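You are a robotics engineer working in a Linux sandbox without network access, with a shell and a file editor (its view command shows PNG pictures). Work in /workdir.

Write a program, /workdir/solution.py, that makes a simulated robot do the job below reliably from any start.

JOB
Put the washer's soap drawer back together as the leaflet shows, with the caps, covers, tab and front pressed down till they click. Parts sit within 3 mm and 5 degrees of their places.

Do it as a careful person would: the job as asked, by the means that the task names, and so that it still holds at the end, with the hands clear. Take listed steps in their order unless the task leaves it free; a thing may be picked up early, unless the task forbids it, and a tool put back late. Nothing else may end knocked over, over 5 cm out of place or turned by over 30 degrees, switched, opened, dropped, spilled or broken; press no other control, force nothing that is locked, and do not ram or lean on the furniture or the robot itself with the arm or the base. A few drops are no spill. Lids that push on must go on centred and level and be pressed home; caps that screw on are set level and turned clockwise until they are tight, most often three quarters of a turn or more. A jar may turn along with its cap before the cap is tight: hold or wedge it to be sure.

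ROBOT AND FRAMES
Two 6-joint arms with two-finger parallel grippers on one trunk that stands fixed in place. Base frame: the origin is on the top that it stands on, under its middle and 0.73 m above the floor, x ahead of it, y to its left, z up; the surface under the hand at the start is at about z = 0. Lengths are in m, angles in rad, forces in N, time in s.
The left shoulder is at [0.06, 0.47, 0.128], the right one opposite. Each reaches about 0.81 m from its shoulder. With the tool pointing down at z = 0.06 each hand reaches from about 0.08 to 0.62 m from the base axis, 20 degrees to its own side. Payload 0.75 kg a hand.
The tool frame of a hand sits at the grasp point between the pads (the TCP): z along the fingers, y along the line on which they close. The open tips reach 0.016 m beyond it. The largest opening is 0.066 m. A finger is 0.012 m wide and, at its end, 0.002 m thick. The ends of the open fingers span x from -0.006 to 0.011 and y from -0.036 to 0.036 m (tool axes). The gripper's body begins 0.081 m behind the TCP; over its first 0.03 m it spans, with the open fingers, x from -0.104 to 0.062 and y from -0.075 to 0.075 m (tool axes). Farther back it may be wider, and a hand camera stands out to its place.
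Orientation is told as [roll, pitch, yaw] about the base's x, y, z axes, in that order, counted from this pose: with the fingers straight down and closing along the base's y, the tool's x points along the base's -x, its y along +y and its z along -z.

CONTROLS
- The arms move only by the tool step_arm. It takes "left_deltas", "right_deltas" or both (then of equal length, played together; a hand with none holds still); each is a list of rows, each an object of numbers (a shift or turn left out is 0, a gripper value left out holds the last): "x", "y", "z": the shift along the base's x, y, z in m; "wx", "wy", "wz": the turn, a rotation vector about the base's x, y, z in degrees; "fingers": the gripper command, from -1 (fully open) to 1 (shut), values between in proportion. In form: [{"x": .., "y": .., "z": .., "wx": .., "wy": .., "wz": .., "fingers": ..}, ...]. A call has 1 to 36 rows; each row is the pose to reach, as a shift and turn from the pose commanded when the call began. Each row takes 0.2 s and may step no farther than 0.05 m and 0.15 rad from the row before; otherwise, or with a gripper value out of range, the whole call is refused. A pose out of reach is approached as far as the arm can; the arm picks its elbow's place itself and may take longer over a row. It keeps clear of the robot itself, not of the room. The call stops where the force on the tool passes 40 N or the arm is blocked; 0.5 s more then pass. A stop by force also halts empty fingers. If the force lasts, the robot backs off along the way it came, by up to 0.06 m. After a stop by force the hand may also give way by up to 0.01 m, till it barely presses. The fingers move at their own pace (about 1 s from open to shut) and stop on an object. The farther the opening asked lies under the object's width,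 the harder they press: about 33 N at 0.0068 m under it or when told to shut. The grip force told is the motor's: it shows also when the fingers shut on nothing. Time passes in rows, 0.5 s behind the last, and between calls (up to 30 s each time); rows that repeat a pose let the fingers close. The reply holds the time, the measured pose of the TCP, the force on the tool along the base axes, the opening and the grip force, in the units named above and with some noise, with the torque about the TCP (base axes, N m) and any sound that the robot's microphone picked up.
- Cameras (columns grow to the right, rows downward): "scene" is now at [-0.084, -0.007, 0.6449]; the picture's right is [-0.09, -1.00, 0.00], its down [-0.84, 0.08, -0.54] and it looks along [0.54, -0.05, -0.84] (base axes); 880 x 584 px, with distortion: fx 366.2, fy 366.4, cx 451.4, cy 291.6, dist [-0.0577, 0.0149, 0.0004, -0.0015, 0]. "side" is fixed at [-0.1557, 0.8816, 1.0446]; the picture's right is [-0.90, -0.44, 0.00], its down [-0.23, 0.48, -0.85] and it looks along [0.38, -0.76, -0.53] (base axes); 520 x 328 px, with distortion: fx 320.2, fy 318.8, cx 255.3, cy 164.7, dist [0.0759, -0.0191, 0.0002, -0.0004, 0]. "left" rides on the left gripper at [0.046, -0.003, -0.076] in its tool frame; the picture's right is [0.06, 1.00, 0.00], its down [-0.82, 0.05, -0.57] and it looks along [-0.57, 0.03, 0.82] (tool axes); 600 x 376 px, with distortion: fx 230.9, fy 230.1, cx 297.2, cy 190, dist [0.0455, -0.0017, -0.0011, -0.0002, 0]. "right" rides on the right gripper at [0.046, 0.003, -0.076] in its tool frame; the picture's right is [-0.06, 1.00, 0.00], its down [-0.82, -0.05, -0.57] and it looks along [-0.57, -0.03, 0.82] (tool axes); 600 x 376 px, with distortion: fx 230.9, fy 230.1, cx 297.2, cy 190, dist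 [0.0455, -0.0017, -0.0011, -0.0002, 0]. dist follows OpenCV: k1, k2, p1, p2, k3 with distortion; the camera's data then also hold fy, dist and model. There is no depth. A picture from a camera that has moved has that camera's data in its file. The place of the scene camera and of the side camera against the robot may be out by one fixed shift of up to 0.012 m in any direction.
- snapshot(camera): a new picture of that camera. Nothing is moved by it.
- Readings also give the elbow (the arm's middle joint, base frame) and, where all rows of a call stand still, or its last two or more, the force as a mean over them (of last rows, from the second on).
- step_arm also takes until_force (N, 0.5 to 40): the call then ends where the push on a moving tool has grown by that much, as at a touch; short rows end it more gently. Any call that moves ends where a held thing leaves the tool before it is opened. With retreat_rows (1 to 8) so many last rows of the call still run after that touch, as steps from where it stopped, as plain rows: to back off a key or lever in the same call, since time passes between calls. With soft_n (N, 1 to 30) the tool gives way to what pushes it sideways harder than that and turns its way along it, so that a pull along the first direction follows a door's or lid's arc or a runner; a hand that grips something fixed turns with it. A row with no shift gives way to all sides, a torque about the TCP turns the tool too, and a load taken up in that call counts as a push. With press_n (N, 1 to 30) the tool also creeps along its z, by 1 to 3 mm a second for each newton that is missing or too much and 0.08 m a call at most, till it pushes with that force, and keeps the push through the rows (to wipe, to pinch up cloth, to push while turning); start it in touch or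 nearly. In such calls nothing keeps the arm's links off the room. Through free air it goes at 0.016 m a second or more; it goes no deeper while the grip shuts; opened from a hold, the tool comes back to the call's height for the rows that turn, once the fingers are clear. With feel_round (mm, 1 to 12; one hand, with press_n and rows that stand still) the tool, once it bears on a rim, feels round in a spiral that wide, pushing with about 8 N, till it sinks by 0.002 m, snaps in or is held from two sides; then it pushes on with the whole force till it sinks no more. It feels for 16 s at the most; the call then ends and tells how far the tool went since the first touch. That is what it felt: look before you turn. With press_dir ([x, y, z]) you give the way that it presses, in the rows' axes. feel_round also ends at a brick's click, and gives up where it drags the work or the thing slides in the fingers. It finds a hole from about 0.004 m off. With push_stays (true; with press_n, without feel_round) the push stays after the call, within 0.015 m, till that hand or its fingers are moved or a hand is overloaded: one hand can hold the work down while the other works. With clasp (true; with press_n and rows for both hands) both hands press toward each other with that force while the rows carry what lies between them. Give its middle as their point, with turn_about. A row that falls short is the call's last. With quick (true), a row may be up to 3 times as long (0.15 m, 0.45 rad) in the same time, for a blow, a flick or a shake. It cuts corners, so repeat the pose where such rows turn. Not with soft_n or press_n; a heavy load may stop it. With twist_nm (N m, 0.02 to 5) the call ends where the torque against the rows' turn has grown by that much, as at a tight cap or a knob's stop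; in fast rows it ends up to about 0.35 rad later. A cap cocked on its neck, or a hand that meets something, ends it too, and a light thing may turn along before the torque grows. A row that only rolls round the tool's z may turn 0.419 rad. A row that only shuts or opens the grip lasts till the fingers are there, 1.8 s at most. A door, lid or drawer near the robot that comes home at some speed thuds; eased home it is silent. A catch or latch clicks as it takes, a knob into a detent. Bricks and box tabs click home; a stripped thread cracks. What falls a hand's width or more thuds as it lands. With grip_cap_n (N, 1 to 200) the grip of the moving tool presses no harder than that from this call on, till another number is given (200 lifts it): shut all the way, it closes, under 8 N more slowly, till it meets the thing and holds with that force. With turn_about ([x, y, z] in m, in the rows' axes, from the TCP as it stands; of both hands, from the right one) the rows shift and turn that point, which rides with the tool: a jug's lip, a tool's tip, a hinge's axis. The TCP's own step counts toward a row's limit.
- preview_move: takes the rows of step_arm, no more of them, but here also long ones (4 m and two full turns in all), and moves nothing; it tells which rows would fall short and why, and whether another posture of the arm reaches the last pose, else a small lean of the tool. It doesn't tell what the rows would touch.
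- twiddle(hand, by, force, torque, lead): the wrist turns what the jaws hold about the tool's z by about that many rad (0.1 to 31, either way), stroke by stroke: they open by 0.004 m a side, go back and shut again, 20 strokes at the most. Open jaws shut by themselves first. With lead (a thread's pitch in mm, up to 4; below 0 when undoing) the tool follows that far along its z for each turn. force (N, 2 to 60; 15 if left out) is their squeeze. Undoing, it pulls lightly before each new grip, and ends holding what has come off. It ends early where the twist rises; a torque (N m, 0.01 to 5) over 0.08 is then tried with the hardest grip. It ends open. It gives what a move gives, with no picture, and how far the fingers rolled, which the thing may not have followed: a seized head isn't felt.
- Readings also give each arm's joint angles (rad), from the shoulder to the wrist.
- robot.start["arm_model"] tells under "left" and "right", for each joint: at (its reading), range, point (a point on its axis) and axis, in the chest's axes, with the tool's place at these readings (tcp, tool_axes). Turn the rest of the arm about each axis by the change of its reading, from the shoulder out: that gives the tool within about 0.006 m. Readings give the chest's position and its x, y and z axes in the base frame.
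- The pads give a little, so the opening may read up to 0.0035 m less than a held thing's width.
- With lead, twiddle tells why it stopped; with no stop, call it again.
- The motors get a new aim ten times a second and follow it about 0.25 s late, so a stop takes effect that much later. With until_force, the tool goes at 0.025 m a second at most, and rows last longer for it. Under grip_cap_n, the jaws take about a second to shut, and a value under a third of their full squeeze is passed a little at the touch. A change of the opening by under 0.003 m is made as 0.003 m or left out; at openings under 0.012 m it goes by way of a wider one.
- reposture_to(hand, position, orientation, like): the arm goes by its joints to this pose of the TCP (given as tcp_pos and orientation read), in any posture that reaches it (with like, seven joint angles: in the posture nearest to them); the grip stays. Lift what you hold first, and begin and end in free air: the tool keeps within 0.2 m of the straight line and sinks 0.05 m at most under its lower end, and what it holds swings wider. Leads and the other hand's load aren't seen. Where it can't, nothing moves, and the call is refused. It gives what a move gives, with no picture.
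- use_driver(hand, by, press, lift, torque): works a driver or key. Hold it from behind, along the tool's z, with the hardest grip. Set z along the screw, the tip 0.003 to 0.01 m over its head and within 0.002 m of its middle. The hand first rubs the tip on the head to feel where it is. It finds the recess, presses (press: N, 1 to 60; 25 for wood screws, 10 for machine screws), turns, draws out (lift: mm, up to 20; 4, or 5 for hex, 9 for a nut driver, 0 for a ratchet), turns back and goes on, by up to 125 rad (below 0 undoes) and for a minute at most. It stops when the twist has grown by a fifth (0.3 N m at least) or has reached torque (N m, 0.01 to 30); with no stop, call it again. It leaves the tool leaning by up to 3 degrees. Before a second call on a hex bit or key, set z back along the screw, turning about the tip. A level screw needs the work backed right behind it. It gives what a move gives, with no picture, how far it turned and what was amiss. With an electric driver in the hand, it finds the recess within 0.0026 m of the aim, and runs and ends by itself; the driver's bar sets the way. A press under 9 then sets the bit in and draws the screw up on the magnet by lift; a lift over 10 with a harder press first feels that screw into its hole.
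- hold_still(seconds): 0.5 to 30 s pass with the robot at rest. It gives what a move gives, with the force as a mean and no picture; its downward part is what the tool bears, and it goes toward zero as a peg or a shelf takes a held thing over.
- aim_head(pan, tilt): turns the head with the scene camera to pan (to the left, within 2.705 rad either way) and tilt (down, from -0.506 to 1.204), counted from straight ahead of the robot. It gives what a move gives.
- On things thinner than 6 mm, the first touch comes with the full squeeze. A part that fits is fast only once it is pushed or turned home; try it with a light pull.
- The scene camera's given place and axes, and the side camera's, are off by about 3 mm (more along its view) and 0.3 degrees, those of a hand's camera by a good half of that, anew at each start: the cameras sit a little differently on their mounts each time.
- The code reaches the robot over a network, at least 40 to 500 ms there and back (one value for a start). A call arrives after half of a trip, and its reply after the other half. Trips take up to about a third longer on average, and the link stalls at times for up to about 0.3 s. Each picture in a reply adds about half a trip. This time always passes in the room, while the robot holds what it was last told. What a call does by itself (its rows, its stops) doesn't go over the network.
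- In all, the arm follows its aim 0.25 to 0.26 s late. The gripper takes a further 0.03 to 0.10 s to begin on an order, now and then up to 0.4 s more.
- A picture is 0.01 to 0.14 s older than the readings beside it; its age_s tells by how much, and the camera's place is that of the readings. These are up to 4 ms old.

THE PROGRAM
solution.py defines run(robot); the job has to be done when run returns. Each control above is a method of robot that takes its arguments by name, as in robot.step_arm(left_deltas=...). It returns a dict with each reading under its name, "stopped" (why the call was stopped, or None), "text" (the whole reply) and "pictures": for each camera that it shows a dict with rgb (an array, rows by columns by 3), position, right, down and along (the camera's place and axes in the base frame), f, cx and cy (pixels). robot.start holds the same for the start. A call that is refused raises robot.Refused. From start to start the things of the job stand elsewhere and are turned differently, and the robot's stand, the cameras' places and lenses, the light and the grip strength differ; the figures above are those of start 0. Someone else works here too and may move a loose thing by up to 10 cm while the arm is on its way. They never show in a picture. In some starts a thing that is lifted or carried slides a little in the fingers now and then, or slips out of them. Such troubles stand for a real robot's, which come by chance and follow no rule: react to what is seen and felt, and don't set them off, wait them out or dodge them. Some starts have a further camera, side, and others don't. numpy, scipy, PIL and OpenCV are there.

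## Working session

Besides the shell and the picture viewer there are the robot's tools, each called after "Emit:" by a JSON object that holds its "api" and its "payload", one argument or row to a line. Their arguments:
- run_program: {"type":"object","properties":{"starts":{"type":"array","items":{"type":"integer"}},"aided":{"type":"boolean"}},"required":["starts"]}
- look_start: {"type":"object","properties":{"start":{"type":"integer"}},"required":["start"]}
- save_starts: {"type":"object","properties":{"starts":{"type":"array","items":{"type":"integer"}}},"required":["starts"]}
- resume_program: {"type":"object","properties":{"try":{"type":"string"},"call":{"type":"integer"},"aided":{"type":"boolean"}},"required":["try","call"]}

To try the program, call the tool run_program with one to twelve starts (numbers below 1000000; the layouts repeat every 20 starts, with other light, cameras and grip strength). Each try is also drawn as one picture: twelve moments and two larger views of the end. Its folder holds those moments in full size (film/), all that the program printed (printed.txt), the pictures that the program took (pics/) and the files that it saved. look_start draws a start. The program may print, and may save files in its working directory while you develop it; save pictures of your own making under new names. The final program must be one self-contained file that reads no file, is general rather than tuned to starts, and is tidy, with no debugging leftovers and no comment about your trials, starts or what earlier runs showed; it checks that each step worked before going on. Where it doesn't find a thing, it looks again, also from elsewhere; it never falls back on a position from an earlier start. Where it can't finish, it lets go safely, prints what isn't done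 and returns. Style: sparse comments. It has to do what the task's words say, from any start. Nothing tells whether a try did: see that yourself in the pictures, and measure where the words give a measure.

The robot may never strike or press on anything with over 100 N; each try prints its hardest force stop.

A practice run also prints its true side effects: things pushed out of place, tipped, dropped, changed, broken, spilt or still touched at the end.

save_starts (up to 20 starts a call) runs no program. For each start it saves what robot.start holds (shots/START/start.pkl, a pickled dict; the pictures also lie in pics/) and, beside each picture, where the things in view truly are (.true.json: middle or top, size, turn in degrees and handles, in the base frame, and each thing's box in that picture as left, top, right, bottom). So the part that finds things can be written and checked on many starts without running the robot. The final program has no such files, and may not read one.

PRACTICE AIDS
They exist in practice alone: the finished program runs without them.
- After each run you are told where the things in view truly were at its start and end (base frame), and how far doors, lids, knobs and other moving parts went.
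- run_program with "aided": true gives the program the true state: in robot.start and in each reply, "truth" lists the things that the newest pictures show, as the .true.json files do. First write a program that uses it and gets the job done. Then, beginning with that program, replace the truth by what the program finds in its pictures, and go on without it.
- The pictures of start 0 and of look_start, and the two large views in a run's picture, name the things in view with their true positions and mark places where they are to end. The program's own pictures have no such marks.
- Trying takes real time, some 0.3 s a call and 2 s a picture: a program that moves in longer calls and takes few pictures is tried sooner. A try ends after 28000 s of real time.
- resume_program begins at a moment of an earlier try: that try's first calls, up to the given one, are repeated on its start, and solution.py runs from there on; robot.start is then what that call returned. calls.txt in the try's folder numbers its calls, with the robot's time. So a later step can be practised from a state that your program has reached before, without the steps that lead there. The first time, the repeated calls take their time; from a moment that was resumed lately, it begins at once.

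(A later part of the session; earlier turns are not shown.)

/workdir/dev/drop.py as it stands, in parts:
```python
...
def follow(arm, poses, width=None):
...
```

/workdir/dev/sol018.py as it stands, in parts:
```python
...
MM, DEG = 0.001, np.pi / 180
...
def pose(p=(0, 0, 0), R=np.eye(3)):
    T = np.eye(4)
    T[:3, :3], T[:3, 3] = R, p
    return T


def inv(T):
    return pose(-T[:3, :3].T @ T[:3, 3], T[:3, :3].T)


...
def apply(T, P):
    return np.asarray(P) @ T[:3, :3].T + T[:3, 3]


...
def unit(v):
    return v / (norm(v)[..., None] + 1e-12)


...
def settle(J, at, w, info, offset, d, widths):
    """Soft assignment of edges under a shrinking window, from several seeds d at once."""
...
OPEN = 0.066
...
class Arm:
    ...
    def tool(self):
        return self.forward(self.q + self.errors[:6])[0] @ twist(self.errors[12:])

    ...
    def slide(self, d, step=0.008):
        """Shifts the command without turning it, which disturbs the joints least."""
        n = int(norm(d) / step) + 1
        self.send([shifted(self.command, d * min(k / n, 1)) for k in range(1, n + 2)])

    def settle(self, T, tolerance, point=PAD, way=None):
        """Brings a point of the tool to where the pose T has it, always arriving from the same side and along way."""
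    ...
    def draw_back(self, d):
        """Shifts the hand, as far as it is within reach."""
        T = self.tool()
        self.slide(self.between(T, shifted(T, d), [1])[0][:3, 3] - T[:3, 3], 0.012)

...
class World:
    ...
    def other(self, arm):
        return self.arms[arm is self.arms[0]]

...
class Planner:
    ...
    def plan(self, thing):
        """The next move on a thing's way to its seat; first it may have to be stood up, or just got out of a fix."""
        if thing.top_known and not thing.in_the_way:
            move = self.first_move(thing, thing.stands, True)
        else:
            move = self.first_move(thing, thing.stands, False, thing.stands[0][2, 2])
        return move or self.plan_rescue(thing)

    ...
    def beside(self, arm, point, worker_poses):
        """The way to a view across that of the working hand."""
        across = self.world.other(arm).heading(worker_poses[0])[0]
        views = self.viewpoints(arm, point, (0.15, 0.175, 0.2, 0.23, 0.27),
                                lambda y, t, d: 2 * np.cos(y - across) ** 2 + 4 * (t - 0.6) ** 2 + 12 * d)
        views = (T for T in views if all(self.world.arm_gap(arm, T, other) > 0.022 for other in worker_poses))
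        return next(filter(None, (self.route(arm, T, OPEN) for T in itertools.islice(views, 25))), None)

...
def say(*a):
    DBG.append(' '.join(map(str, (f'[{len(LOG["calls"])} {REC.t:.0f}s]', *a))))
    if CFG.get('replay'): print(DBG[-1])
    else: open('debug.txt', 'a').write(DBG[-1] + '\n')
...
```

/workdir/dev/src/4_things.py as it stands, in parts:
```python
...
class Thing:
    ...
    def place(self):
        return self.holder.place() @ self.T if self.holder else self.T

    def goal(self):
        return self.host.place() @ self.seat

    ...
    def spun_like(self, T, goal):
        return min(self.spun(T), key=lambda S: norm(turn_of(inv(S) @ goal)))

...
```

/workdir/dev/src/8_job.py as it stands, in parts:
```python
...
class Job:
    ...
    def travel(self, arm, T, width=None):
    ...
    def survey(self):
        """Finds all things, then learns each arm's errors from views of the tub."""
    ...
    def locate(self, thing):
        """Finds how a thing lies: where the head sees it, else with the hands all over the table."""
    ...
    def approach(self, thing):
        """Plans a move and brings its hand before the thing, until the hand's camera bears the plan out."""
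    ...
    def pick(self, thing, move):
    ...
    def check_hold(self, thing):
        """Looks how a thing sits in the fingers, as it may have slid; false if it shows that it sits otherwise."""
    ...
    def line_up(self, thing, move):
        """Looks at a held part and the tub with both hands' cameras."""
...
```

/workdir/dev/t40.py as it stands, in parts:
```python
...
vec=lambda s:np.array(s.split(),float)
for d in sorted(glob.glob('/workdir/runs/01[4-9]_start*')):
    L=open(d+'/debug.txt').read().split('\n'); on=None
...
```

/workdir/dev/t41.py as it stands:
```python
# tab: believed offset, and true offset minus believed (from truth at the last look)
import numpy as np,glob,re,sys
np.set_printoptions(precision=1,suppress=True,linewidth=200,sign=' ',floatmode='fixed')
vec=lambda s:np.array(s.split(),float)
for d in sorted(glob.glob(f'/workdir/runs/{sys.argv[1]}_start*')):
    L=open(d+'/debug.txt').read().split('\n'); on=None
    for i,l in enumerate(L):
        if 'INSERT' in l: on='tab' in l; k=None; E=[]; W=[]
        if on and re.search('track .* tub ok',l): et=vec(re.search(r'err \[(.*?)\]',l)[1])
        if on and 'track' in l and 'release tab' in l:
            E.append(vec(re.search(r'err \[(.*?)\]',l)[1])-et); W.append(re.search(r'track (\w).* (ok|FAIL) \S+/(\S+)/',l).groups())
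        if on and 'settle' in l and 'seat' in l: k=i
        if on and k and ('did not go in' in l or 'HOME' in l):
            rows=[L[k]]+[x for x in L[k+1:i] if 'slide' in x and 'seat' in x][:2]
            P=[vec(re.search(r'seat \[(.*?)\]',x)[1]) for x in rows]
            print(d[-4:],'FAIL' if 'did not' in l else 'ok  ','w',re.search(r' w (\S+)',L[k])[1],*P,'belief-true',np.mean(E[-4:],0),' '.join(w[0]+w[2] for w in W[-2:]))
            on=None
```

```bash
cd /workdir; awk -F'[][ ]' '$2>=436 && $2<=470' runs/018_start1021/debug.txt | cut -c1-190; python3 dev/t41.py '01[78]' | cut -c1-190; cat dev/replay.py | head -30; sed -n '445,452p' runs/018_start1021/calls.txt | cut -c1-200
```

```text
[436 791s]   track right release tab ok 42/0.86/11 42/0.90/11  at [ 275.3 -387.9   55.8] up 1.00 yaw -174 err [ 2.3  0.1 -1.2]
[436 791s] PLAN release tab right seat held cost 8 pick yaw 6 lean 8; goal yaw 0 lean 8 cpu 64
[436 791s] INSERT release tab
[437 796s]     move right 18 miss [ -3.2   2.1 -13. ] 0.8deg F [ 0.  -1.   0.6] w 27.0 seat [-2.9  1.9 16.3] [-0.4 -0.5 -0.4]
[438 802s]     move left 25 miss [-4.5 -2.5 -7.2] 2.0deg F [-2.5  2.1 -1.3] w 66.0 tcp [443.6  56.4 137.5]
[439 802s]   track left tub ok 687/0.82/153 695/0.81/155  [378.  -65.8  28.8] err [ 0.   0.2 -0.2]
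[439 802s]   track left release tab ok 54/0.60/8 54/0.68/9  seat [-3.3  2.  16. ] [-0.5 -0.3 -0.4] err [0.7 0.5 1.7]
[440 802s]   track right tub ok 341/0.87/79 341/0.85/79  [378.  -65.8  28.7] err [-0.   0.2 -0.3]
[440 802s]   track right release tab ok 42/0.90/10 43/0.88/10  seat [-3.7  1.4 13.7] [-0.7  0.  -0.5] err [ 0.3  0.1 -0.5]
[442 806s]     settle right 2 miss [ 0.3  0.6 -2.8] 0.3deg F [1.4 2.4 0.1] w 27.0 seat [ 0.3  0.6 17.2] [-0.1  0.2  0.1]
[443 806s]   track left tub ok 703/0.83/160 703/0.84/162  [377.9 -65.8  28.7] err [-0.1  0.2 -0.3]
[443 806s]   track left release tab ok 61/0.65/8 59/0.61/8  seat [ 0.2  0.6 17.5] [-0.1  0.4  0.1] err [0.2 1.1 0.2]
[444 806s]   track right tub ok 362/0.89/88 362/0.89/88  [377.9 -65.8  28.7] err [-0.1  0.2 -0.3]
[444 806s]   track right release tab ok 42/0.93/10 41/0.95/10  seat [ 0.4  0.4 17.2] [0.1 0.8 0.1] err [ 0.5  0.8 -0.1]
[447 814s]     settle right 3 miss [-0.4 -0.1 -0.4] 0.4deg F [4.1 4.8 0.7] w 27.0 seat [-0.4 -0.1 15.6] [-0.2  0.  -0.3]
[448 815s]     slide right [-0. -0. -5.] F [4.  4.6 0.6] w 27.0 seat [-0.3  0.  12. ] [-0.1 -0.1 -0.2]
[449 816s]     slide right [ -0.  -0. -10.] F [1.4 1.3 6.2] w 27.0 seat [0.3 0.2 9.6] [ 0.3 -0.4  0.1]
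[450 817s]     slide right [-0. -0. -5.] F [-0.1  1.3  8.8] w 27.0 seat [0.3 0.2 9.6] [ 0.6 -0.8  0.2]
[450 817s] TROUBLE the release tab did not go in
[451 819s]     slide right [ 0.   0.  34.9] F [-2.6 -2.9 -0.9] w 27.0 seat [-1.6 -3.3 28.4] [-0.5  0.1 -0.3]
[452 819s]   track right release tab ok 42/0.98/11 42/0.98/11  seat [-1.3 -3.3 28.4] [-0.4  0.2 -0.2] err [ 0.7  0.2 -0.9]
[452 819s] PLAN release tab right seat held cost 9 pick yaw 0 lean 9; goal yaw 0 lean 9 cpu 65
[452 819s] INSERT release tab
[453 820s]     move right 2 miss [  0.1   1.4 -11.8] 0.4deg F [-2.2 -3.2 -0.5] w 27.0 seat [ 0.1  1.2 17.5] [-0.4 -0.  -0.2]
[454 822s]     move left 2 miss [-4.2 -3.8 -9. ] 2.0deg F [ 3.4 -3.8 -0.4] w 66.0 tcp [443.9  55.  135.7]
[455 822s]   track left tub ok 701/0.80/155 702/0.80/156  [377.6 -66.1  28.7] err [ 0.6  1.9 -0.3]
[455 822s]   track left release tab ok 55/0.67/9 59/0.60/9  seat [ 0.4  1.5 17.5] [-0.4 -0.  -0.1] err [0.1 0.6 0.2]
[456 822s]   track right tub ok 376/0.86/88 376/0.87/89  [377.1 -66.7  28.7] err [ 0.1  1.3 -0.3]
[456 822s]   track right release tab ok 42/0.93/10 41/0.95/10  seat [ 0.9  2.6 17.5] [-0.3  0.3  0.2] err [0.1 1.  0.3]
[460 831s]     settle right 4 miss [-0.2  0.  -0.3] 0.2deg F [3.1 3.  0.3] w 27.0 seat [-0.2  0.  19.7] [ 0.2 -0.   0. ]
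[461 831s]   track left tub ok 707/0.82/157 705/0.81/157  [376.9 -66.7  28.7] err [-0.1  1.3 -0.3]
[461 831s]   track left release tab ok 61/0.73/10 60/0.68/10  seat [-0.1 -0.  19.8] [0.2 0.  0. ] err [-0.2  1.3 -0.4]
[462 831s]   track right tub ok 376/0.86/90 376/0.86/90  [376.7 -66.8  28.7] err [-0.3  1.2 -0.3]
[462 831s]   track right release tab ok 42/0.93/10 41/0.90/10  seat [ 0.2  0.  20.1] [0.3 0.1 0. ] err [-0.   1.1 -0.1]
[467 842s]     settle right 5 miss [-0.3 -0.2  1. ] 0.3deg F [0.1 2.7 1.4] w 27.0 seat [-0.3 -0.2 17. ] [-0.  -0.3  0.2]
[468 843s]     slide right [-0. -0. -5.] F [0.8 1.7 0.9] w 27.0 seat [-0.3 -0.3 13.2] [ 0.1 -0.3  0.3]
[469 845s]     slide right [ -0.  -0. -10.] F [-2.2  0.1 10.4] w 27.0 seat [0.4 0.3 9.9] [ 0.4 -0.6  0.3]
[469 845s] TROUBLE the release tab did not go in
[470 846s]     slide right [ 0.   0.  34.5] F [-2.1 -2.2 -1.4] w 27.0 seat [-2.1 -3.8 27.3] [-0.9  0.5 -0. ]
1000 ok   w 26.9 [ 0.2 -0.3 16.8] [ 0.1 -0.5 11.8] [ 0.4  0.2  6.8] belief-true [-0.0 -0.2  0.1] l0.70 r0.98
1002 ok   w 26.8 [  0.0   0.2  16.4] [-0.2  0.2 12.5] [-0.7 -0.4  3.0] belief-true [ 0.1  0.2  0.4] l0.72 r0.93
1004 FAIL w 26.9 [ 0.3 -0.3 17.1] [  0.4   0.1  14.3] [  0.6   0.9  10.2] belief-true [-0.5 -0.3  0.4] l0.77 r1.00
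1004 ok   w 26.9 [-0.0 -0.9 15.6] [  0.5   0.1  12.5] [ 0.3  0.1  5.2] belief-true [ 0.3 -0.0  0.4] l0.84 r1.00
1005 ok   w 26.9 [-0.0 -0.3 16.5] [ 0.7 -0.2 14.0] [ 0.0 -0.4  5.0] belief-true [ 0.2  0.3  0.4] l0.70 r1.00
1007 FAIL w 26.9 [ 0.2 -0.2 16.6] [ 0.1 -0.4 13.4] [ 0.5  0.9  9.9] belief-true [ 0.7 -0.6  0.3] l0.74 r0.95
1007 FAIL w 26.9 [  0.1   0.2  16.9] [  0.8   0.6  14.8] [  1.3   1.3  11.1] belief-true [ 0.0 -0.2 -0.4] l0.79 r0.95
1007 ok   w 40.9 [ 0.3 -0.8 17.5] [ 0.4 -0.9 13.4] [ 0.1  1.2  8.6] belief-true [-0.3  0.5  0.2] l0.26 r1.00
1008 ok   w 26.9 [-0.2  0.0 17.4] [  0.0   0.3  14.0] [-0.3  0.2  6.5] belief-true [-0.5  0.9  0.4] l0.65 r1.00
1012 ok   w 26.9 [-0.1 -0.1 17.4] [  0.4   0.3  14.5] [-0.3  0.3  6.4] belief-true [-0.4  1.1  0.2] l0.34 r0.93
1014 ok   w 27.0 [  0.5   0.1  16.7] [ 0.3 -0.3 12.4] [ 0.0  0.4  5.7] belief-true [-0.1 -0.2  0.0] l0.66 r1.00
1016 FAIL w 26.8 [  0.7   0.4  19.8] [  0.6   0.3  17.1] [ 0.4  0.3  9.7] belief-true [ 0.7  0.0  0.2] l0.82 r0.91
1016 FAIL w 26.8 [  0.1   0.0  17.4] [  0.3   0.5  15.1] [ 1.0  0.7  9.8] belief-true [ 0.7 -0.4 -0.3] l0.60 r0.42
1016 FAIL w 40.8 [ 0.3 -0.7 17.0] [ 1.3 -0.3 14.9] [ 0.8 -0.1 10.0] belief-true [-0.3 -0.8  0.3] l0.54 r0.96
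1016 FAIL w 26.8 [  0.1   0.5  17.0] [  0.8   0.9  12.7] [ 0.7  0.5  9.3] belief-true [ 0.1 -0.1 -0.5] l0.87 r0.90
1016 ok   w 26.8 [-0.6 -0.4 16.4] [-0.3  0.1 13.7] [-0.2  0.1  6.8] belief-true [ 0.3 -1.2 -0.4] l0.75 r0.44
1017 ok   w 26.8 [ 0.2 -0.4 18.0] [-0.1 -0.4 13.1] [-0.2 -0.5  6.1] belief-true [ 0.4 -0.4  0.2] l0.90 r1.00
1018 ok   w 27.0 [  0.3   0.2  16.8] [  0.3   0.2  12.7] [-0.2  0.1  6.5] belief-true [-0.0  0.6  0.2] l0.85 r0.98
1020 ok   w 27.0 [-0.0 -0.2 18.3] [  0.6   0.3  15.6] [-0.6  0.3  8.2] belief-true [-0.6  0.3  0.2] l0.61 r0.90
1021 FAIL w 27.0 [-0.4 -0.1 15.6] [-0.3  0.0 12.0] [ 0.3  0.2  9.6] belief-true [ 0.5  0.4  0.6] l0.65 r0.93
1021 FAIL w 27.0 [-0.3 -0.2 17.0] [-0.3 -0.3 13.2] [ 0.4  0.3  9.9] belief-true [-0.1 -0.4  0.3] l0.73 r0.93
1022 FAIL w 27.3 [ 0.1 -0.1 15.9] [  0.3   0.1  13.0] [ 0.7 -0.1 10.5] belief-true [ 0.4 -1.5  0.5] l0.75 r0.81
1022 FAIL w 27.0 [-0.2  0.1 17.2] [-0.3  0.1 13.2] [  0.6   0.1  10.2] belief-true [ 0.4 -1.1  0.8] l0.80 r0.85
1022 FAIL w 40.9 [ 0.1 -0.5 17.3] [-0.2 -1.0 12.7] [-0.2 -0.9 12.8] belief-true [ 0.5  1.0 -0.1] l0.44 r0.98
1022 ok   w 40.9 [-0.3  0.4 16.0] [  0.2   0.4  11.6] [-0.3  1.2  4.1] belief-true [ 0.4  0.9 -0.5] l0.31 r0.98
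1023 ok   w 26.7 [ 0.0 -0.2 17.1] [  0.4   0.2  14.6] [-0.1  0.5  6.4] belief-true [ 0.5  0.4  1.0] l0.56 r0.98
1026 FAIL w 26.8 [-0.1 -0.1 17.0] [-0.1  0.3 13.9] [ 0.3 -0.1 10.3] belief-true [-0.4  0.3  0.7] l0.71 r1.00
1026 FAIL w 26.8 [-0.3 -0.3 15.2] [-0.2  0.3 12.8] [  0.8   0.5  10.1] belief-true [-0.2  0.3  0.5] l0.76 r1.00
1026 ok   w 40.8 [-0.6 -0.4 15.4] [-0.3  0.0 10.2] [-0.1  0.7  9.0] belief-true [ 0.2  1.2  0.0] l0.23 r0.96
1027 ok   w 40.8 [-0.8 -0.5 13.9] [-0.7  0.3 10.0] [-0.5  1.2  7.3] belief-true [ 0.7  1.0 -0.2] l0.07 r0.98
1029 ok   w 26.8 [  0.2   0.0  16.4] [  0.4   0.1  13.3] [-0.1  0.3  5.1] belief-true [-0.1  0.5  0.9] l0.46 r0.83
1030 ok   w 41.0 [  0.5   0.3  16.7] [  0.2   0.4  12.7] [ 0.1  0.4  2.6] belief-true [-0.1  0.8 -0.5] l0.16 r1.00
1031 ok   w 26.9 [ 0.2 -0.1 16.3] [ 0.2 -0.0 11.2] [ 0.2 -0.4  2.6] belief-true [-0.0 -0.2  0.7] l0.63 r0.75
1032 FAIL w 27.0 [  0.8   0.2  18.6] [ 0.4 -0.2 12.8] [  0.4   0.3  10.0] belief-true [ 0.2  0.0  0.2] l0.83 r0.95
1032 FAIL w 26.8 [  0.3   0.5  16.8] [  0.5   0.4  12.6] [  0.9   0.7  10.8] belief-true [ 0.1  0.3  0.2] l0.82 r0.98
1032 ok   w 40.8 [-0.6 -0.7 16.1] [ 0.1 -0.6 12.2] [-0.1  0.3  6.2] belief-true [ 0.2  1.2 -0.1] l0.27 r0.98
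1035 ok   w 40.8 [-0.2 -0.2 15.3] [-0.1 -0.1 12.0] [ 0.3  1.3  4.7] belief-true [-0.2  1.1 -1.2] l0.19 r0.96
1037 ok   w 26.8 [-0.0  0.8 16.8] [-0.2  0.5 12.1] [ 0.4 -0.3  2.8] belief-true [ 0.6  0.8  0.5] l0.71 r0.98
1038 ok   w 26.8 [  0.0   0.1  16.5] [-0.4 -0.4 11.6] [-0.6 -0.1  4.1] belief-true [ 0.3  0.1  0.1] l0.90 r0.71
# replay(program file, RUN_startS, stop call) -> namespace with JOB stopped before call stop+1
import pickle,glob,os,sys,numpy as np
from PIL import Image
class Stop(BaseException): pass
def replay(prog,name,stop,quiet=True):
    d='/workdir/runs/'+name; L=pickle.load(open(d+'/log.pkl','rb'))
    files=iter(sorted((f for f in glob.glob(d+'/pics/*.png') if not os.path.basename(f).startswith('000')),key=lambda f:int(os.path.basename(f).split('_')[0])))
    class Rb:
        start=L['start']; n=0
        class Refused(Exception): pass
        def __getattr__(s,k):
            def call(**kw):
                if s.n>=stop: raise Stop()
                c=L['calls'][s.n]; s.n+=1; assert c[0]==k,(s.n,c[0],k); r=dict(c[2])
                if r.get('pictures'): r['pictures']={cam:dict(p,rgb=np.array(Image.open(next(files)).convert('RGB'))) for cam,p in r['pictures'].items()}
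                return r
            return call
    ns={}; exec(open(prog).read(),ns); ns['CFG']['replay']=1
    if quiet: ns['print']=lambda *a,**k: None
    try: ns['run'](Rb())
    except Stop: pass
    return ns
445 809.2 s step_arm
446 811.4 s step_arm
447 813.6 s step_arm
448 814.8 s step_arm
449 816.2 s step_arm
450 817.4 s step_arm
451 818.8 s step_arm
452 818.8 s snapshot
```

```bash
cd /workdir; grep -n "release tab\", shape" -A1 dev/src_v7a/4_things.py | cut -c1-170; grep -n "def tub_shape" -A22 dev/src/2_shapes.py | cut -c1-170; cat dev/x32.py dev/all.py
cat > dev/x33.py <<'EOF'
def main(job):
    w = job.world; job.survey()
    thing = [t for t in w.parts if 'tab' in t.name][0]
    job.locate(thing); job.pick(thing, job.approach(thing)); job.check_hold(thing)
    move = job.planner.plan(thing); arm, watcher = move.arm, w.other(move.arm)
    spin = thing.spun_like(np.eye(4), inv(thing.goal()) @ move.goal)
    tool_at = lambda h, d=(0, 0): thing.goal() @ pose((d[0] * MM, d[1] * MM, h)) @ spin @ inv(thing.T)
    off = lambda: (inv(thing.goal()) @ thing.place())[:3, 3] * 1000
    down = unit(0.1 * job.tub.T[:3, 0] - Z)
    job.travel(arm, tool_at(0.035))
    watcher.follow(job.planner.beside(watcher, apply(thing.goal(), 0.03 * Z), (arm.tool(), tool_at(0))), OPEN)
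    for d in [(-.6, 0), (-1.2, 0), (-1.8, 0), (-2.4, 0), (0, 0), (.6, 0), (-.6, .8), (-.6, -.8), (-.6, 1.5), (-.6, -1.5), (-.6, 0)]:
        try:
            foot = thing.T[:3, 3]
            job.line_up(thing, move); arm.settle(tool_at(0.02, d), 0.0012, foot, down); job.line_up(thing, move)
            arm.settle(tool_at(0.016, d), 0.0005, foot, down)
            P = [off()]; arm.clicked = False
            for k in range(4):
                arm.slide(-0.004 * Z, 0.004); P.append(off())
                if arm.force[2] > 5 or P[-1][2] < 6.5: break
            say('TEST', d, f'w {arm.width*1000:.0f} F {arm.force[2]:.1f}', *P)
            arm.draw_back((0.036 - off()[2] * MM) * Z)
        except Trouble: break
EOF
dev/build.sh x33.py
```

```text
93:    return Thing("release tab", shape, tipped(X, 0, 90), tipped(X, 67, 180) + tipped(Y, 55, 90), 2, tub, (68.3, 0, 41), 14,
94-                 [Grip((0, 0, 20), Y, 28), Grip((0, 0, 20), X, 42, 1)], (0, 0, 28))
113:def tub_shape():
114-    boxes = tube(-104, 116, -92, 92, 0, 58, 2.8) + tube(53.8, 82.8, -11.5, 11.5, 0, 54.6, 3)
115-    boxes += [(-103, 115, -91, 91, 0, 4, 0), (-2.9, 0, -30, 30, 0, 57.8, 0), (27.1, 30, -91, -30, 0, 57.8, 0)]
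116-    for side, slot in ((1, 58.15), (-1, 81.25)):
117-        boxes += [(-103, 115, *sorted((side * 28.75, side * 31.65)), 0, 57.9, 0)]
118-        boxes += tube(-116, -102.2, *sorted((side * 41.6, side * 68.6)), 0, 46.2, 2)
119-        for x, (y0, y1) in itertools.product((slot - 5.4, slot + 2.8), ((30, 36.6), (84.3, 91))):
120-            boxes += [(x, x + 2.6, *sorted((side * y0, side * y1)), 0, 52.8, 0.3)]
121-    boxes += [(-4.6, -1.8, y0, y1, 0, 30, 0.3) for y0, y1 in ((30, 36.6), (84.3, 91))]
122-    rods = [(x, y, 4.5, 0, 41, 1.5) for x, y in POSTS]
123-    return Shape(boxes, rods, pale=True, floor=12, corners=[(x, y, 6) for x in (-102, 116) for y in (-92, 92)])
124-
125-
126-def cover_shape(length, hue):
127-    x = length / 2
128-    boxes = [(-x, x, -29.5, 29.5, 8, 10, 0), (2 - x, x - 2, -27.5, 27.5, 0, 8.5, 0), (-3, 25, -6, 6, 6, 26, 2)]
129-    return Shape(boxes, holes=[(25 - x, 15, 10)], hue=hue)
130-
131-
132-def cup_shape():
133-    boxes = tube(-47.5, 47.5, -28, 28, 0, 44, 2.6, 0.8) + [(35.5, 47.5, -13, 13, 30, 74, 2), (-46, 46, -27, 27, 0, 2, 0)]
134-    return Shape(boxes, [(-12.1, 0, 4, 0, 34, 0.8)], floor=4, corners=[(x, y, 6) for x in (-47, 47) for y in (-28, 28)])
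135-
def main(job):
    DROP['rng'] = rng = np.random.default_rng(int(abs(job.arms[0].q.sum()) * 1e7) % 2 ** 31)
    DROP['names'] = {rng.choice(['right gate', 'left gate', 'release tab']), rng.choice(['liquid cup', 'front panel'])}
    only(job, ['cap', 'cover', 'gate', 'cup', 'tab', 'panel'])
def main(job): only(job, ['cap','cover','gate','cup','tab','panel'])
1917 ../solution.py
```

Emit:
{"api": "run_program", "payload": {
  "starts": [1021,1022,1026,1032,1016,1007],
  "aided": true
}}

```text
start 1021: the program ran to its end; ended at 366 s after 219 calls; force stops 0; side effects: soap tab is still touched; picture: runs/019_start1021/film.png
truly, at the start (base frame, m): soap drawer tub middle [0.375, -0.065, 0.029], turned -90.0 degrees; flow gate middle [0.395, -0.368, 0.044], turned -81.0 degrees; flow gate middle [0.348, -0.375, 0.044], turned -81.0 degrees; liquid soap cup middle [0.31, -0.265, 0.045], turned -81.0 degrees; long siphon cap middle [0.292, 0.245, 0.029], turned -90.0 degrees; bleach cover middle [0.405, 0.233, 0.021], turned -90.0 degrees; long siphon cap middle [0.292, 0.185, 0.029], turned -90.0 degrees; softener cover middle [0.405, 0.137, 0.021], turned -90.0 degrees; short siphon cap middle [0.292, 0.125, 0.026], turned -90.0 degrees; release tab middle [0.291, -0.384, 0.024], turned -81.0 degrees; drawer front panel middle [0.447, -0.305, 0.049], turned -81.0 degrees; small drying mat middle [0.37, 0.185, 0.004], turned -90.0 degrees; ribbed drying mat middle [0.364, -0.317, 0.012], turned -81.0 degrees; soap drawer leaflet middle [0.618, -0.099, 0.133], turned -93.0 degrees
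truly, at the end (base frame, m): soap drawer tub middle [0.355, -0.092, 0.029], turned -96.0 degrees; flow gate middle [0.391, -0.371, 0.044], turned -82.0 degrees; flow gate middle [0.344, -0.377, 0.044], turned -82.0 degrees; liquid soap cup middle [0.306, -0.267, 0.045], turned -82.0 degrees; long siphon cap middle [0.292, 0.245, 0.029], turned -90.0 degrees; bleach cover middle [0.405, 0.233, 0.021], turned -90.0 degrees; long siphon cap middle [0.292, 0.185, 0.029], turned -90.0 degrees; softener cover middle [0.405, 0.137, 0.021], turned -90.0 degrees; short siphon cap middle [0.292, 0.125, 0.026], turned -90.0 degrees; release tab middle [0.423, -0.098, 0.075], turned -95.0 degrees; drawer front panel middle [0.443, -0.307, 0.049], turned -82.0 degrees; soap drawer leaflet middle [0.618, -0.099, 0.133], turned -93.0 degrees; small drying mat middle [0.37, 0.185, 0.004], turned -90.0 degrees; ribbed drying mat middle [0.36, -0.32, 0.012], turned -82.0 degrees

start 1022: the program ran to its end; ended at 306 s after 194 calls; force stops 0; side effects: soap tab is still touched; picture: runs/019_start1022/film.png
truly, at the start (base frame, m): soap drawer tub middle [0.375, -0.065, 0.029], turned -90.0 degrees; flow gate middle [0.393, -0.38, 0.044], turned -90.0 degrees; flow gate middle [0.346, -0.38, 0.044], turned -90.0 degrees; liquid soap cup middle [0.325, -0.265, 0.045], turned -90.0 degrees; long siphon cap middle [0.292, 0.245, 0.029], turned -90.0 degrees; bleach cover middle [0.405, 0.233, 0.021], turned -90.0 degrees; long siphon cap middle [0.292, 0.185, 0.029], turned -90.0 degrees; softener cover middle [0.405, 0.137, 0.021], turned -90.0 degrees; short siphon cap middle [0.292, 0.125, 0.026], turned -90.0 degrees; release tab middle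 [0.288, -0.38, 0.024], turned -90.0 degrees; drawer front panel middle [0.454, -0.325, 0.049], turned -90.0 degrees; ribbed drying mat middle [0.37, -0.325, 0.012], turned -90.0 degrees; small drying mat middle [0.37, 0.185, 0.004], turned -90.0 degrees; soap drawer leaflet middle [0.619, -0.005, 0.133], turned -94.0 degrees
truly, at the end (base frame, m): soap drawer tub middle [0.359, -0.084, 0.029], turned -95.0 degrees; flow gate middle [0.39, -0.383, 0.044], turned -90.0 degrees; flow gate middle [0.343, -0.383, 0.044], turned -90.0 degrees; liquid soap cup middle [0.321, -0.268, 0.045], turned -90.0 degrees; long siphon cap middle [0.292, 0.245, 0.029], turned -90.0 degrees; bleach cover middle [0.405, 0.233, 0.021], turned -90.0 degrees; long siphon cap middle [0.292, 0.185, 0.029], turned -90.0 degrees; softener cover middle [0.405, 0.137, 0.021], turned -90.0 degrees; short siphon cap middle [0.292, 0.125, 0.026], turned -90.0 degrees; release tab middle [0.426, -0.09, 0.075], turned -94.0 degrees; drawer front panel middle [0.451, -0.328, 0.049], turned -90.0 degrees; soap drawer leaflet middle [0.619, -0.005, 0.133], turned -94.0 degrees; small drying mat middle [0.37, 0.185, 0.004], turned -90.0 degrees; ribbed drying mat middle [0.366, -0.328, 0.012], turned -90.0 degrees

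start 1026: the program ran to its end; ended at 399 s after 209 calls; force stops 0; side effects: soap tab is still touched; picture: runs/019_start1026/film.png
truly, at the start (base frame, m): soap drawer tub middle [0.375, -0.065, 0.029], turned -90.0 degrees; flow gate middle [0.398, -0.375, 0.044], turned -86.0 degrees; flow gate middle [0.351, -0.378, 0.044], turned -86.0 degrees; liquid soap cup middle [0.323, -0.265, 0.045], turned -86.0 degrees; long siphon cap middle [0.29, 0.241, 0.029], turned -92.0 degrees; bleach cover middle [0.402, 0.226, 0.021], turned -92.0 degrees; long siphon cap middle [0.288, 0.181, 0.029], turned -92.0 degrees; softener cover middle [0.4, 0.13, 0.021], turned -92.0 degrees; short siphon cap middle [0.286, 0.121, 0.026], turned -92.0 degrees; release tab middle [0.293, -0.382, 0.024], turned -86.0 degrees; drawer front panel middle [0.456, -0.316, 0.049], turned -86.0 degrees; small drying mat middle [0.366, 0.179, 0.004], turned -92.0 degrees; ribbed drying mat middle [0.371, -0.322, 0.012], turned -86.0 degrees; soap drawer leaflet middle [0.636, -0.083, 0.133], turned -91.0 degrees
truly, at the end (base frame, m): soap drawer tub middle [0.354, -0.09, 0.029], turned -95.0 degrees; flow gate middle [0.396, -0.376, 0.044], turned -87.0 degrees; flow gate middle [0.349, -0.379, 0.044], turned -87.0 degrees; liquid soap cup middle [0.321, -0.265, 0.045], turned -87.0 degrees; long siphon cap middle [0.29, 0.241, 0.029], turned -92.0 degrees; bleach cover middle [0.402, 0.226, 0.021], turned -92.0 degrees; long siphon cap middle [0.288, 0.181, 0.029], turned -92.0 degrees; softener cover middle [0.4, 0.13, 0.021], turned -92.0 degrees; short siphon cap middle [0.286, 0.121, 0.026], turned -92.0 degrees; release tab middle [0.42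, -0.097, 0.073], turned -95.0 degrees; drawer front panel middle [0.454, -0.318, 0.049], turned -87.0 degrees; small drying mat middle [0.366, 0.179, 0.004], turned -92.0 degrees; soap drawer leaflet middle [0.636, -0.083, 0.133], turned -91.0 degrees; ribbed drying mat middle [0.369, -0.322, 0.012], turned -87.0 degrees

start 1032: the program ran to its end; ended at 353 s after 212 calls; force stops 0; side effects: soap tab is still touched; picture: runs/019_start1032/film.png
truly, at the start (base frame, m): soap drawer tub middle [0.375, -0.065, 0.029], turned -90.0 degrees; flow gate middle [0.393, -0.38, 0.044], turned -90.0 degrees; flow gate middle [0.346, -0.38, 0.044], turned -90.0 degrees; liquid soap cup middle [0.325, -0.265, 0.045], turned -90.0 degrees; long siphon cap middle [0.292, 0.245, 0.029], turned -90.0 degrees; bleach cover middle [0.405, 0.233, 0.021], turned -90.0 degrees; long siphon cap middle [0.292, 0.185, 0.029], turned -90.0 degrees; softener cover middle [0.405, 0.137, 0.021], turned -90.0 degrees; short siphon cap middle [0.292, 0.125, 0.026], turned -90.0 degrees; release tab middle [0.288, -0.38, 0.024], turned -90.0 degrees; drawer front panel middle [0.454, -0.325, 0.049], turned -90.0 degrees; small drying mat middle [0.37, 0.185, 0.004], turned -90.0 degrees; ribbed drying mat middle [0.37, -0.325, 0.012], turned -90.0 degrees; soap drawer leaflet middle [0.627, -0.035, 0.133], turned -86.0 degrees
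truly, at the end (base frame, m): soap drawer tub middle [0.358, -0.087, 0.029], turned -95.0 degrees; flow gate middle [0.39, -0.382, 0.044], turned -90.0 degrees; flow gate middle [0.343, -0.382, 0.044], turned -90.0 degrees; liquid soap cup middle [0.322, -0.267, 0.045], turned -90.0 degrees; long siphon cap middle [0.292, 0.245, 0.029], turned -90.0 degrees; bleach cover middle [0.405, 0.233, 0.021], turned -90.0 degrees; long siphon cap middle [0.292, 0.185, 0.029], turned -90.0 degrees; softener cover middle [0.405, 0.137, 0.021], turned -90.0 degrees; short siphon cap middle [0.292, 0.125, 0.026], turned -90.0 degrees; release tab middle [0.425, -0.094, 0.074], turned -94.0 degrees; drawer front panel middle [0.451, -0.327, 0.049], turned -90.0 degrees; small drying mat middle [0.37, 0.185, 0.004], turned -90.0 degrees; soap drawer leaflet middle [0.627, -0.035, 0.133], turned -86.0 degrees; ribbed drying mat middle [0.367, -0.327, 0.012], turned -90.0 degrees

start 1016: the program ran to its end; ended at 434 s after 238 calls; force stops 0; side effects: soap tab is still touched; picture: runs/019_start1016/film.png
truly, at the start (base frame, m): soap drawer tub middle [0.375, -0.065, 0.029], turned -90.0 degrees; flow gate middle [0.393, -0.38, 0.044], turned -90.0 degrees; flow gate middle [0.346, -0.38, 0.044], turned -90.0 degrees; liquid soap cup middle [0.325, -0.265, 0.045], turned -90.0 degrees; long siphon cap middle [0.292, 0.245, 0.029], turned -90.0 degrees; bleach cover middle [0.405, 0.233, 0.021], turned -90.0 degrees; long siphon cap middle [0.292, 0.185, 0.029], turned -90.0 degrees; softener cover middle [0.405, 0.137, 0.021], turned -90.0 degrees; short siphon cap middle [0.292, 0.125, 0.026], turned -90.0 degrees; release tab middle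 [0.288, -0.38, 0.024], turned -90.0 degrees; drawer front panel middle [0.454, -0.325, 0.049], turned -90.0 degrees; small drying mat middle [0.37, 0.185, 0.004], turned -90.0 degrees; ribbed drying mat middle [0.37, -0.325, 0.012], turned -90.0 degrees; soap drawer leaflet middle [0.631, -0.095, 0.133], turned -90.0 degrees
truly, at the end (base frame, m): soap drawer tub middle [0.357, -0.087, 0.029], turned -95.0 degrees; flow gate middle [0.389, -0.382, 0.044], turned -90.0 degrees; flow gate middle [0.342, -0.382, 0.044], turned -90.0 degrees; liquid soap cup middle [0.321, -0.267, 0.045], turned -90.0 degrees; long siphon cap middle [0.292, 0.245, 0.029], turned -90.0 degrees; bleach cover middle [0.405, 0.233, 0.021], turned -90.0 degrees; long siphon cap middle [0.292, 0.185, 0.029], turned -90.0 degrees; softener cover middle [0.405, 0.137, 0.021], turned -90.0 degrees; short siphon cap middle [0.292, 0.125, 0.026], turned -90.0 degrees; release tab middle [0.424, -0.093, 0.073], turned -94.0 degrees; drawer front panel middle [0.45, -0.327, 0.049], turned -90.0 degrees; soap drawer leaflet middle [0.631, -0.095, 0.133], turned -90.0 degrees; small drying mat middle [0.37, 0.185, 0.004], turned -90.0 degrees; ribbed drying mat middle [0.366, -0.327, 0.012], turned -90.0 degrees

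start 1007: the program ran to its end; ended at 380 s after 207 calls; force stops 0; side effects: soap tab is still touched; picture: runs/019_start1007/film.png
truly, at the start (base frame, m): soap drawer tub middle [0.375, -0.065, 0.029], turned -90.0 degrees; flow gate middle [0.393, -0.38, 0.044], turned -90.0 degrees; flow gate middle [0.346, -0.38, 0.044], turned -90.0 degrees; liquid soap cup middle [0.325, -0.265, 0.045], turned -90.0 degrees; long siphon cap middle [0.292, 0.245, 0.029], turned -90.0 degrees; bleach cover middle [0.405, 0.233, 0.021], turned -90.0 degrees; long siphon cap middle [0.292, 0.185, 0.029], turned -90.0 degrees; softener cover middle [0.405, 0.137, 0.021], turned -90.0 degrees; short siphon cap middle [0.292, 0.125, 0.026], turned -90.0 degrees; release tab middle [0.288, -0.38, 0.024], turned -90.0 degrees; drawer front panel middle [0.454, -0.325, 0.049], turned -90.0 degrees; small drying mat middle [0.37, 0.185, 0.004], turned -90.0 degrees; ribbed drying mat middle [0.37, -0.325, 0.012], turned -90.0 degrees; soap drawer leaflet middle [0.618, -0.081, 0.133], turned -91.0 degrees
truly, at the end (base frame, m): soap drawer tub middle [0.351, -0.095, 0.029], turned -96.0 degrees; flow gate middle [0.391, -0.382, 0.044], turned -90.0 degrees; flow gate middle [0.344, -0.382, 0.044], turned -90.0 degrees; liquid soap cup middle [0.322, -0.267, 0.045], turned -90.0 degrees; long siphon cap middle [0.292, 0.245, 0.029], turned -90.0 degrees; bleach cover middle [0.405, 0.233, 0.021], turned -90.0 degrees; long siphon cap middle [0.292, 0.185, 0.029], turned -90.0 degrees; softener cover middle [0.405, 0.137, 0.021], turned -90.0 degrees; short siphon cap middle [0.292, 0.125, 0.026], turned -90.0 degrees; release tab middle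 [0.418, -0.103, 0.074], turned -95.0 degrees; drawer front panel middle [0.452, -0.327, 0.049], turned -90.0 degrees; soap drawer leaflet middle [0.618, -0.081, 0.133], turned -91.0 degrees; small drying mat middle [0.37, 0.185, 0.004], turned -90.0 degrees; ribbed drying mat middle [0.367, -0.327, 0.012], turned -90.0 degrees
```

```bash
cd /workdir; for s in 1021 1022 1026 1032 1016 1007; do echo == $s; grep -h "TEST\|TROUBLE" runs/019_start$s/debug.txt | sed 's/.*TEST//' | tr -s ' ' | awk -F'[][]' '{printf "%s", $1; n=0; for(i=2;i<=NF;i+=2) a[++n]=$i; print "[" a[1] "] [" a[2] "] -> [" a[n] "]"}'; done
```

```text
== 1021
 (-0.6, 0) w 27 F 2.0 [-0.2 -0.9 17.7] [ 0.9 0.2 16.1] -> [0.1 0.3 7.2]
 (-1.2, 0) w 27 F 0.4 [-1.4 0.3 16.6] [-0.9 0.8 15.6] -> [-0.1 0.2 6.4]
 (-1.8, 0) w 27 F 0.7 [-1.5 -0.1 16.9] [-1.9 -0.7 12.7] -> [-0.7 -0.4 3.8]
 (-2.4, 0) w 27 F 1.4 [-2.3 -0.3 16.1] [-2.3 -0.1 12.4] -> [-0.5 -0.5 2.1]
 (0, 0) w 27 F 1.3 [-0.6 -1. 13.9] [-0.1 -0.6 11.5] -> [-0. -0.1 5.5]
 (0.6, 0) w 27 F 2.3 [ 0.9 -0.6 15.8] [ 0.6 -1. 12.2] -> [ 0.6 -0.1 5.4]
 (-0.6, 0.8) w 27 F 6.6 [-0.8 1.1 16.2] [-0.2 0.7 13. ] -> [ 0.6 1. 10.1]
 (-0.6, -0.8) w 27 F 1.4 [-1. -1.1 16.5] [-0.4 -0.2 15.3] -> [ 0.2 -0.1 7.9]
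 (-0.6, 1.5) w 27 F 0.0 [-0.5 1.5 16.8] [-0. 2.1 14.9] -> [0.6 1.8 5.9]
 (-0.6, -1.5) w 27 F 0.9 [-0.4 -1.4 16.7] [-0. -0.9 14.3] -> [ 0.1 -0.4 1.8]
 (-0.6, 0) w 27 F 1.5 [-0.5 0. 15.7] [-0.7 0. 12.2] -> [0.1 0.8 4.5]
== 1022
 (-0.6, 0) w 27 F 1.7 [-0.4 -0.1 16.6] [-0.6 -0.2 12.7] -> [-0.3 -0.5 3.1]
 (-1.2, 0) w 27 F 0.8 [-1.2 0.3 16. ] [-1.8 -0.2 12.7] -> [-0.4 -0.7 4.1]
 (-1.8, 0) w 27 F 1.3 [-1.7 -0.4 15.9] [-1.7 -0.1 13.4] -> [-0.6 -0.6 4.8]
 (-2.4, 0) w 27 F 0.9 [-2.4 -0.1 16.5] [-2.3 0.3 13.4] -> [-0.6 -0.6 5.9]
 (0, 0) w 27 F 1.2 [-0.2 -0.1 15.5] [ 0. 0.3 13.6] -> [0.2 0.2 5.1]
 (0.6, 0) w 27 F 8.4 [ 0.3 0.2 16.2] [ 0.7 0.4 14.5] -> [0.6 0.4 9.7]
 (-0.6, 0.8) w 27 F 0.4 [-0.6 1.2 16.3] [-0.2 1.6 12.4] -> [-0. 0.1 5. ]
 (-0.6, -0.8) w 27 F 0.6 [-0.6 -1.2 16.7] [-1.1 -1.6 13.9] -> [ 0.2 -0.4 7.3]
 (-0.6, 1.5) w 27 F 0.6 [-0.5 1.3 17. ] [-0.9 1. 14.1] -> [0.1 0.6 6.4]
 (-0.6, -1.5) w 27 F 1.9 [-0.1 -1.4 15.7] [ 0.1 -1.4 12.6] -> [-0.2 -1.2 5.1]
 (-0.6, 0) w 27 F 1.1 [-0.7 -0.2 16.8] [-0.4 0.3 13.8] -> [-0.1 -0.2 5.7]
== 1026
 (-0.6, 0) w 27 F 0.9 [-0.9 0.2 16.7] [-0.7 0.1 13.2] -> [0.5 0.6 6.9]
 (-1.2, 0) w 27 F 0.9 [-1.1 -0.1 17. ] [-0.7 0.3 15.8] -> [-0.7 -0.6 5.1]
 (-1.8, 0) w 27 F 1.2 [-1.8 1.6 21.2] [-2. 0.5 16.7] -> [0.3 0.3 5.1]
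 (-2.4, 0) w 27 F 1.2 [-1.8 0.1 17.6] [-2. -0.1 13.8] -> [-0.4 -0.3 4.9]
 (0, 0) w 27 F -0.1 [ 0.2 -0.2 18.3] [ 0.4 0.3 15.5] -> [ 0.2 -0.2 2.8]
 (0.6, 0) w 27 F 0.6 [ 0.1 -1.1 12. ] [ 0.8 -0.1 10.6] -> [ 0.8 -0.2 4.8]
 (-0.6, 0.8) w 27 F 0.7 [-0.2 0.2 14.3] [-0.6 0. 11.3] -> [ 0. -0.4 4.1]
 (-0.6, -0.8) w 27 F 1.3 [-0.4 -0.7 15.3] [-0.5 -0.9 12.3] -> [-0.2 -0.7 4.6]
 (-0.6, 1.5) w 27 F 8.8 [-0.3 1.6 15.4] [ 0.1 0.9 10.6] -> [0.8 0.5 9.7]
 (-0.6, -1.5) w 27 F 0.7 [-0.7 -1.6 16.8] [-1. -1.6 11.8] -> [-0.2 -1.6 3.7]
 (-0.6, 0) w 27 F 1.0 [-0.6 -0.1 16.4] [-0.1 0.4 12.9] -> [ 0.3 -0.1 6. ]
== 1032
 (-0.6, 0) w 27 F 1.9 [-0.1 -0.1 15.3] [-0.4 -0.4 11.7] -> [0.5 0.5 4.9]
 (-1.2, 0) w 27 F 2.1 [-1.1 -0.3 15.7] [-1.3 -0.9 12.1] -> [-0.8 -0.9 6.5]
 (-1.8, 0) w 27 F 1.3 [-2.6 0.6 16.2] [-2.5 0.4 13.2] -> [-0.1 -0.4 4. ]
 (-2.4, 0) w 27 F 0.9 [-3.1 -0.9 16.2] [-2.2 0.1 13.9] -> [-0.5 -0.4 2.5]
 (0, 0) w 27 F 9.2 [-0.3 -0.1 15.6] [ 0.2 0.7 14.1] -> [0.1 0.3 9.3]
 (0.6, 0) w 27 F 0.6 [ 2.5 -0.7 17.2] [ 2.4 -0.7 15.2] -> [ 1.9 -0.3 6.9]
 (-0.6, 0.8) w 27 F 2.2 [-1. 0.6 16.2] [-0.7 0.8 13.1] -> [0.5 0.6 6.4]
 (-0.6, -0.8) w 27 F 0.4 [-0.9 -0.6 17.4] [-0.7 -0.7 14.6] -> [-0.6 -0.3 5.2]
 (-0.6, 1.5) w 27 F 6.8 [ 1.6 1.8 18.6] [ 1.8 2.1 14.5] -> [ 2.1 2.6 12.3]
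 (-0.6, -1.5) w 27 F 1.6 [ 0.3 -0.6 18.3] [-0. -0.6 14.5] -> [-0.2 -0.7 3. ]
 (-0.6, 0) w 27 F 1.1 [-1.4 0.5 15.2] [-1.3 -0.1 11.1] -> [-0.5 0.4 6. ]
== 1016
 (-0.6, 0) w 27 F 0.8 [-0.6 -0.3 15.6] [ 0.1 0.4 14.1] -> [ 0.1 -0.8 5.8]
 (-1.2, 0) w 27 F 1.8 [-1.8 -0.4 13.4] [-1.2 -0.5 10.5] -> [-1.2 -1.2 6.2]
 (-1.8, 0) w 27 F 1.0 [-1.3 0.7 18.8] [-1.3 0.6 16.1] -> [-0.1 0.4 8.3]
 (-2.4, 0) w 27 F 0.7 [-2.8 -0. 16.4] [-2.8 0.3 13.3] -> [-0.9 -0.8 5.8]
 (0, 0) w 27 F 11.4 [-0.9 -0.9 15. ] [ 0.3 0.2 13.8] -> [0.7 0.2 9.9]
 (0.6, 0) w 27 F 8.8 [ 0.6 0.3 19. ] [ 0.4 0.1 15. ] -> [0.5 0.1 9.6]
 (-0.6, 0.8) w 27 F 5.3 [-0.7 0.8 16.8] [-0.4 0.8 13.9] -> [ 1. 0.8 10.2]
 (-0.6, -0.8) w 27 F 0.9 [-0.4 -1. 16. ] [-1. -1.1 10.8] -> [-0.8 -1.3 5.5]
 (-0.6, 1.5) w 27 F 0.5 [-0.5 1.6 14.1] [-0.6 1.2 11. ] -> [-0.1 0.3 4.5]
 (-0.6, -1.5) w 27 F 1.8 [-0.3 -1.7 15.6] [-0.2 -1.7 12.4] -> [-0.2 -0.6 4.9]
 (-0.6, 0) w 27 F 0.7 [-0.5 -0.3 14.8] [-0.7 -0.5 11.3] -> [0.1 0.2 5. ]
== 1007
 (-0.6, 0) w 27 F 1.5 [-0.2 -0.3 15.6] [-0.3 -0.1 12.1] -> [-0.1 0. 5.6]
 (-1.2, 0) w 27 F 1.2 [-1.3 -0.1 16.9] [-1.4 -0.2 13.5] -> [-0.4 -0.2 5.4]
 (-1.8, 0) w 27 F 0.8 [-2.4 -0.1 14.7] [-2. -0.1 12. ] -> [-1.5 -1.6 3.9]
 (-2.4, 0) w 27 F 1.5 [-2.5 0.1 16.9] [-1.5 -0.4 15. ] -> [-0.1 -0.1 7.8]
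 (0, 0) w 27 F 2.0 [ 0.1 -0.3 16.6] [ 0.8 0.4 16.4] -> [ 1.1 -0.2 6.9]
 (0.6, 0) w 27 F 0.7 [ 0.3 -0.4 15.9] [ 0.9 0.8 14.6] -> [1. 0.8 5.9]
 (-0.6, 0.8) w 27 F -0.7 [-0.9 0.3 16.9] [-0.8 0.4 13.3] -> [-0.5 0.3 5.2]
 (-0.6, -0.8) w 27 F 1.8 [-1.2 -0.1 14.8] [ 0.2 0.2 13.3] -> [0.4 0.4 3.4]
 (-0.6, 1.5) w 27 F 0.4 [-0.7 1.6 14.9] [-0.6 1. 10.2] -> [0.1 0.9 3.5]
 (-0.6, -1.5) w 27 F 1.0 [-0.5 -1.1 15.6] [-0.9 -1.5 11.8] -> [-0.5 -0.8 6.2]
 (-0.6, 0) w 27 F 1.3 [-1. -0. 15.7] [-0.9 0.2 12.8] -> [-0.2 -0.1 6.1]
```

```bash
cd /workdir; sed -i "s/01\[4-9\]_start/01[78]_start/" dev/t40.py; python3 dev/t40.py | tail -1; grep -h TROUBLE runs/01[78]_start*/debug.txt | sed 's/.*TROUBLE//' | sort | uniq -c | sort -rn
```

```text
{'bleach cap': (24, 24), 'softener cap': (24, 24), 'softener cover': (24, 25), 'bleach cover': (24, 24), 'right gate': (23, 24), 'left gate': (24, 24), 'liquid cup': (24, 24), 'release tab': (23, 39), 'short cap': (24, 24), 'front panel': (22, 22)}
     22  dropped
     16  the release tab did not go in
      7  the right hand was stopped on its way
      7  no hand can bring the right gate from where it is to its place
      3  the left hand was stopped on its way
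      2  the softener cover has slid in the fingers
      2  the release tab is not where it was seen
      2  the release tab has slid in the fingers
      2  the front panel has slid in the fingers
      1  the softener cover is not where it was seen
      1  the softener cover did not go in
      1  the softener cap has slipped out
      1  the right gate has slipped out
      1  the right gate has slid in the fingers
      1  the right gate did not go in
      1  the liquid cup has slid in the fingers
      1  the left hand finds no way
```

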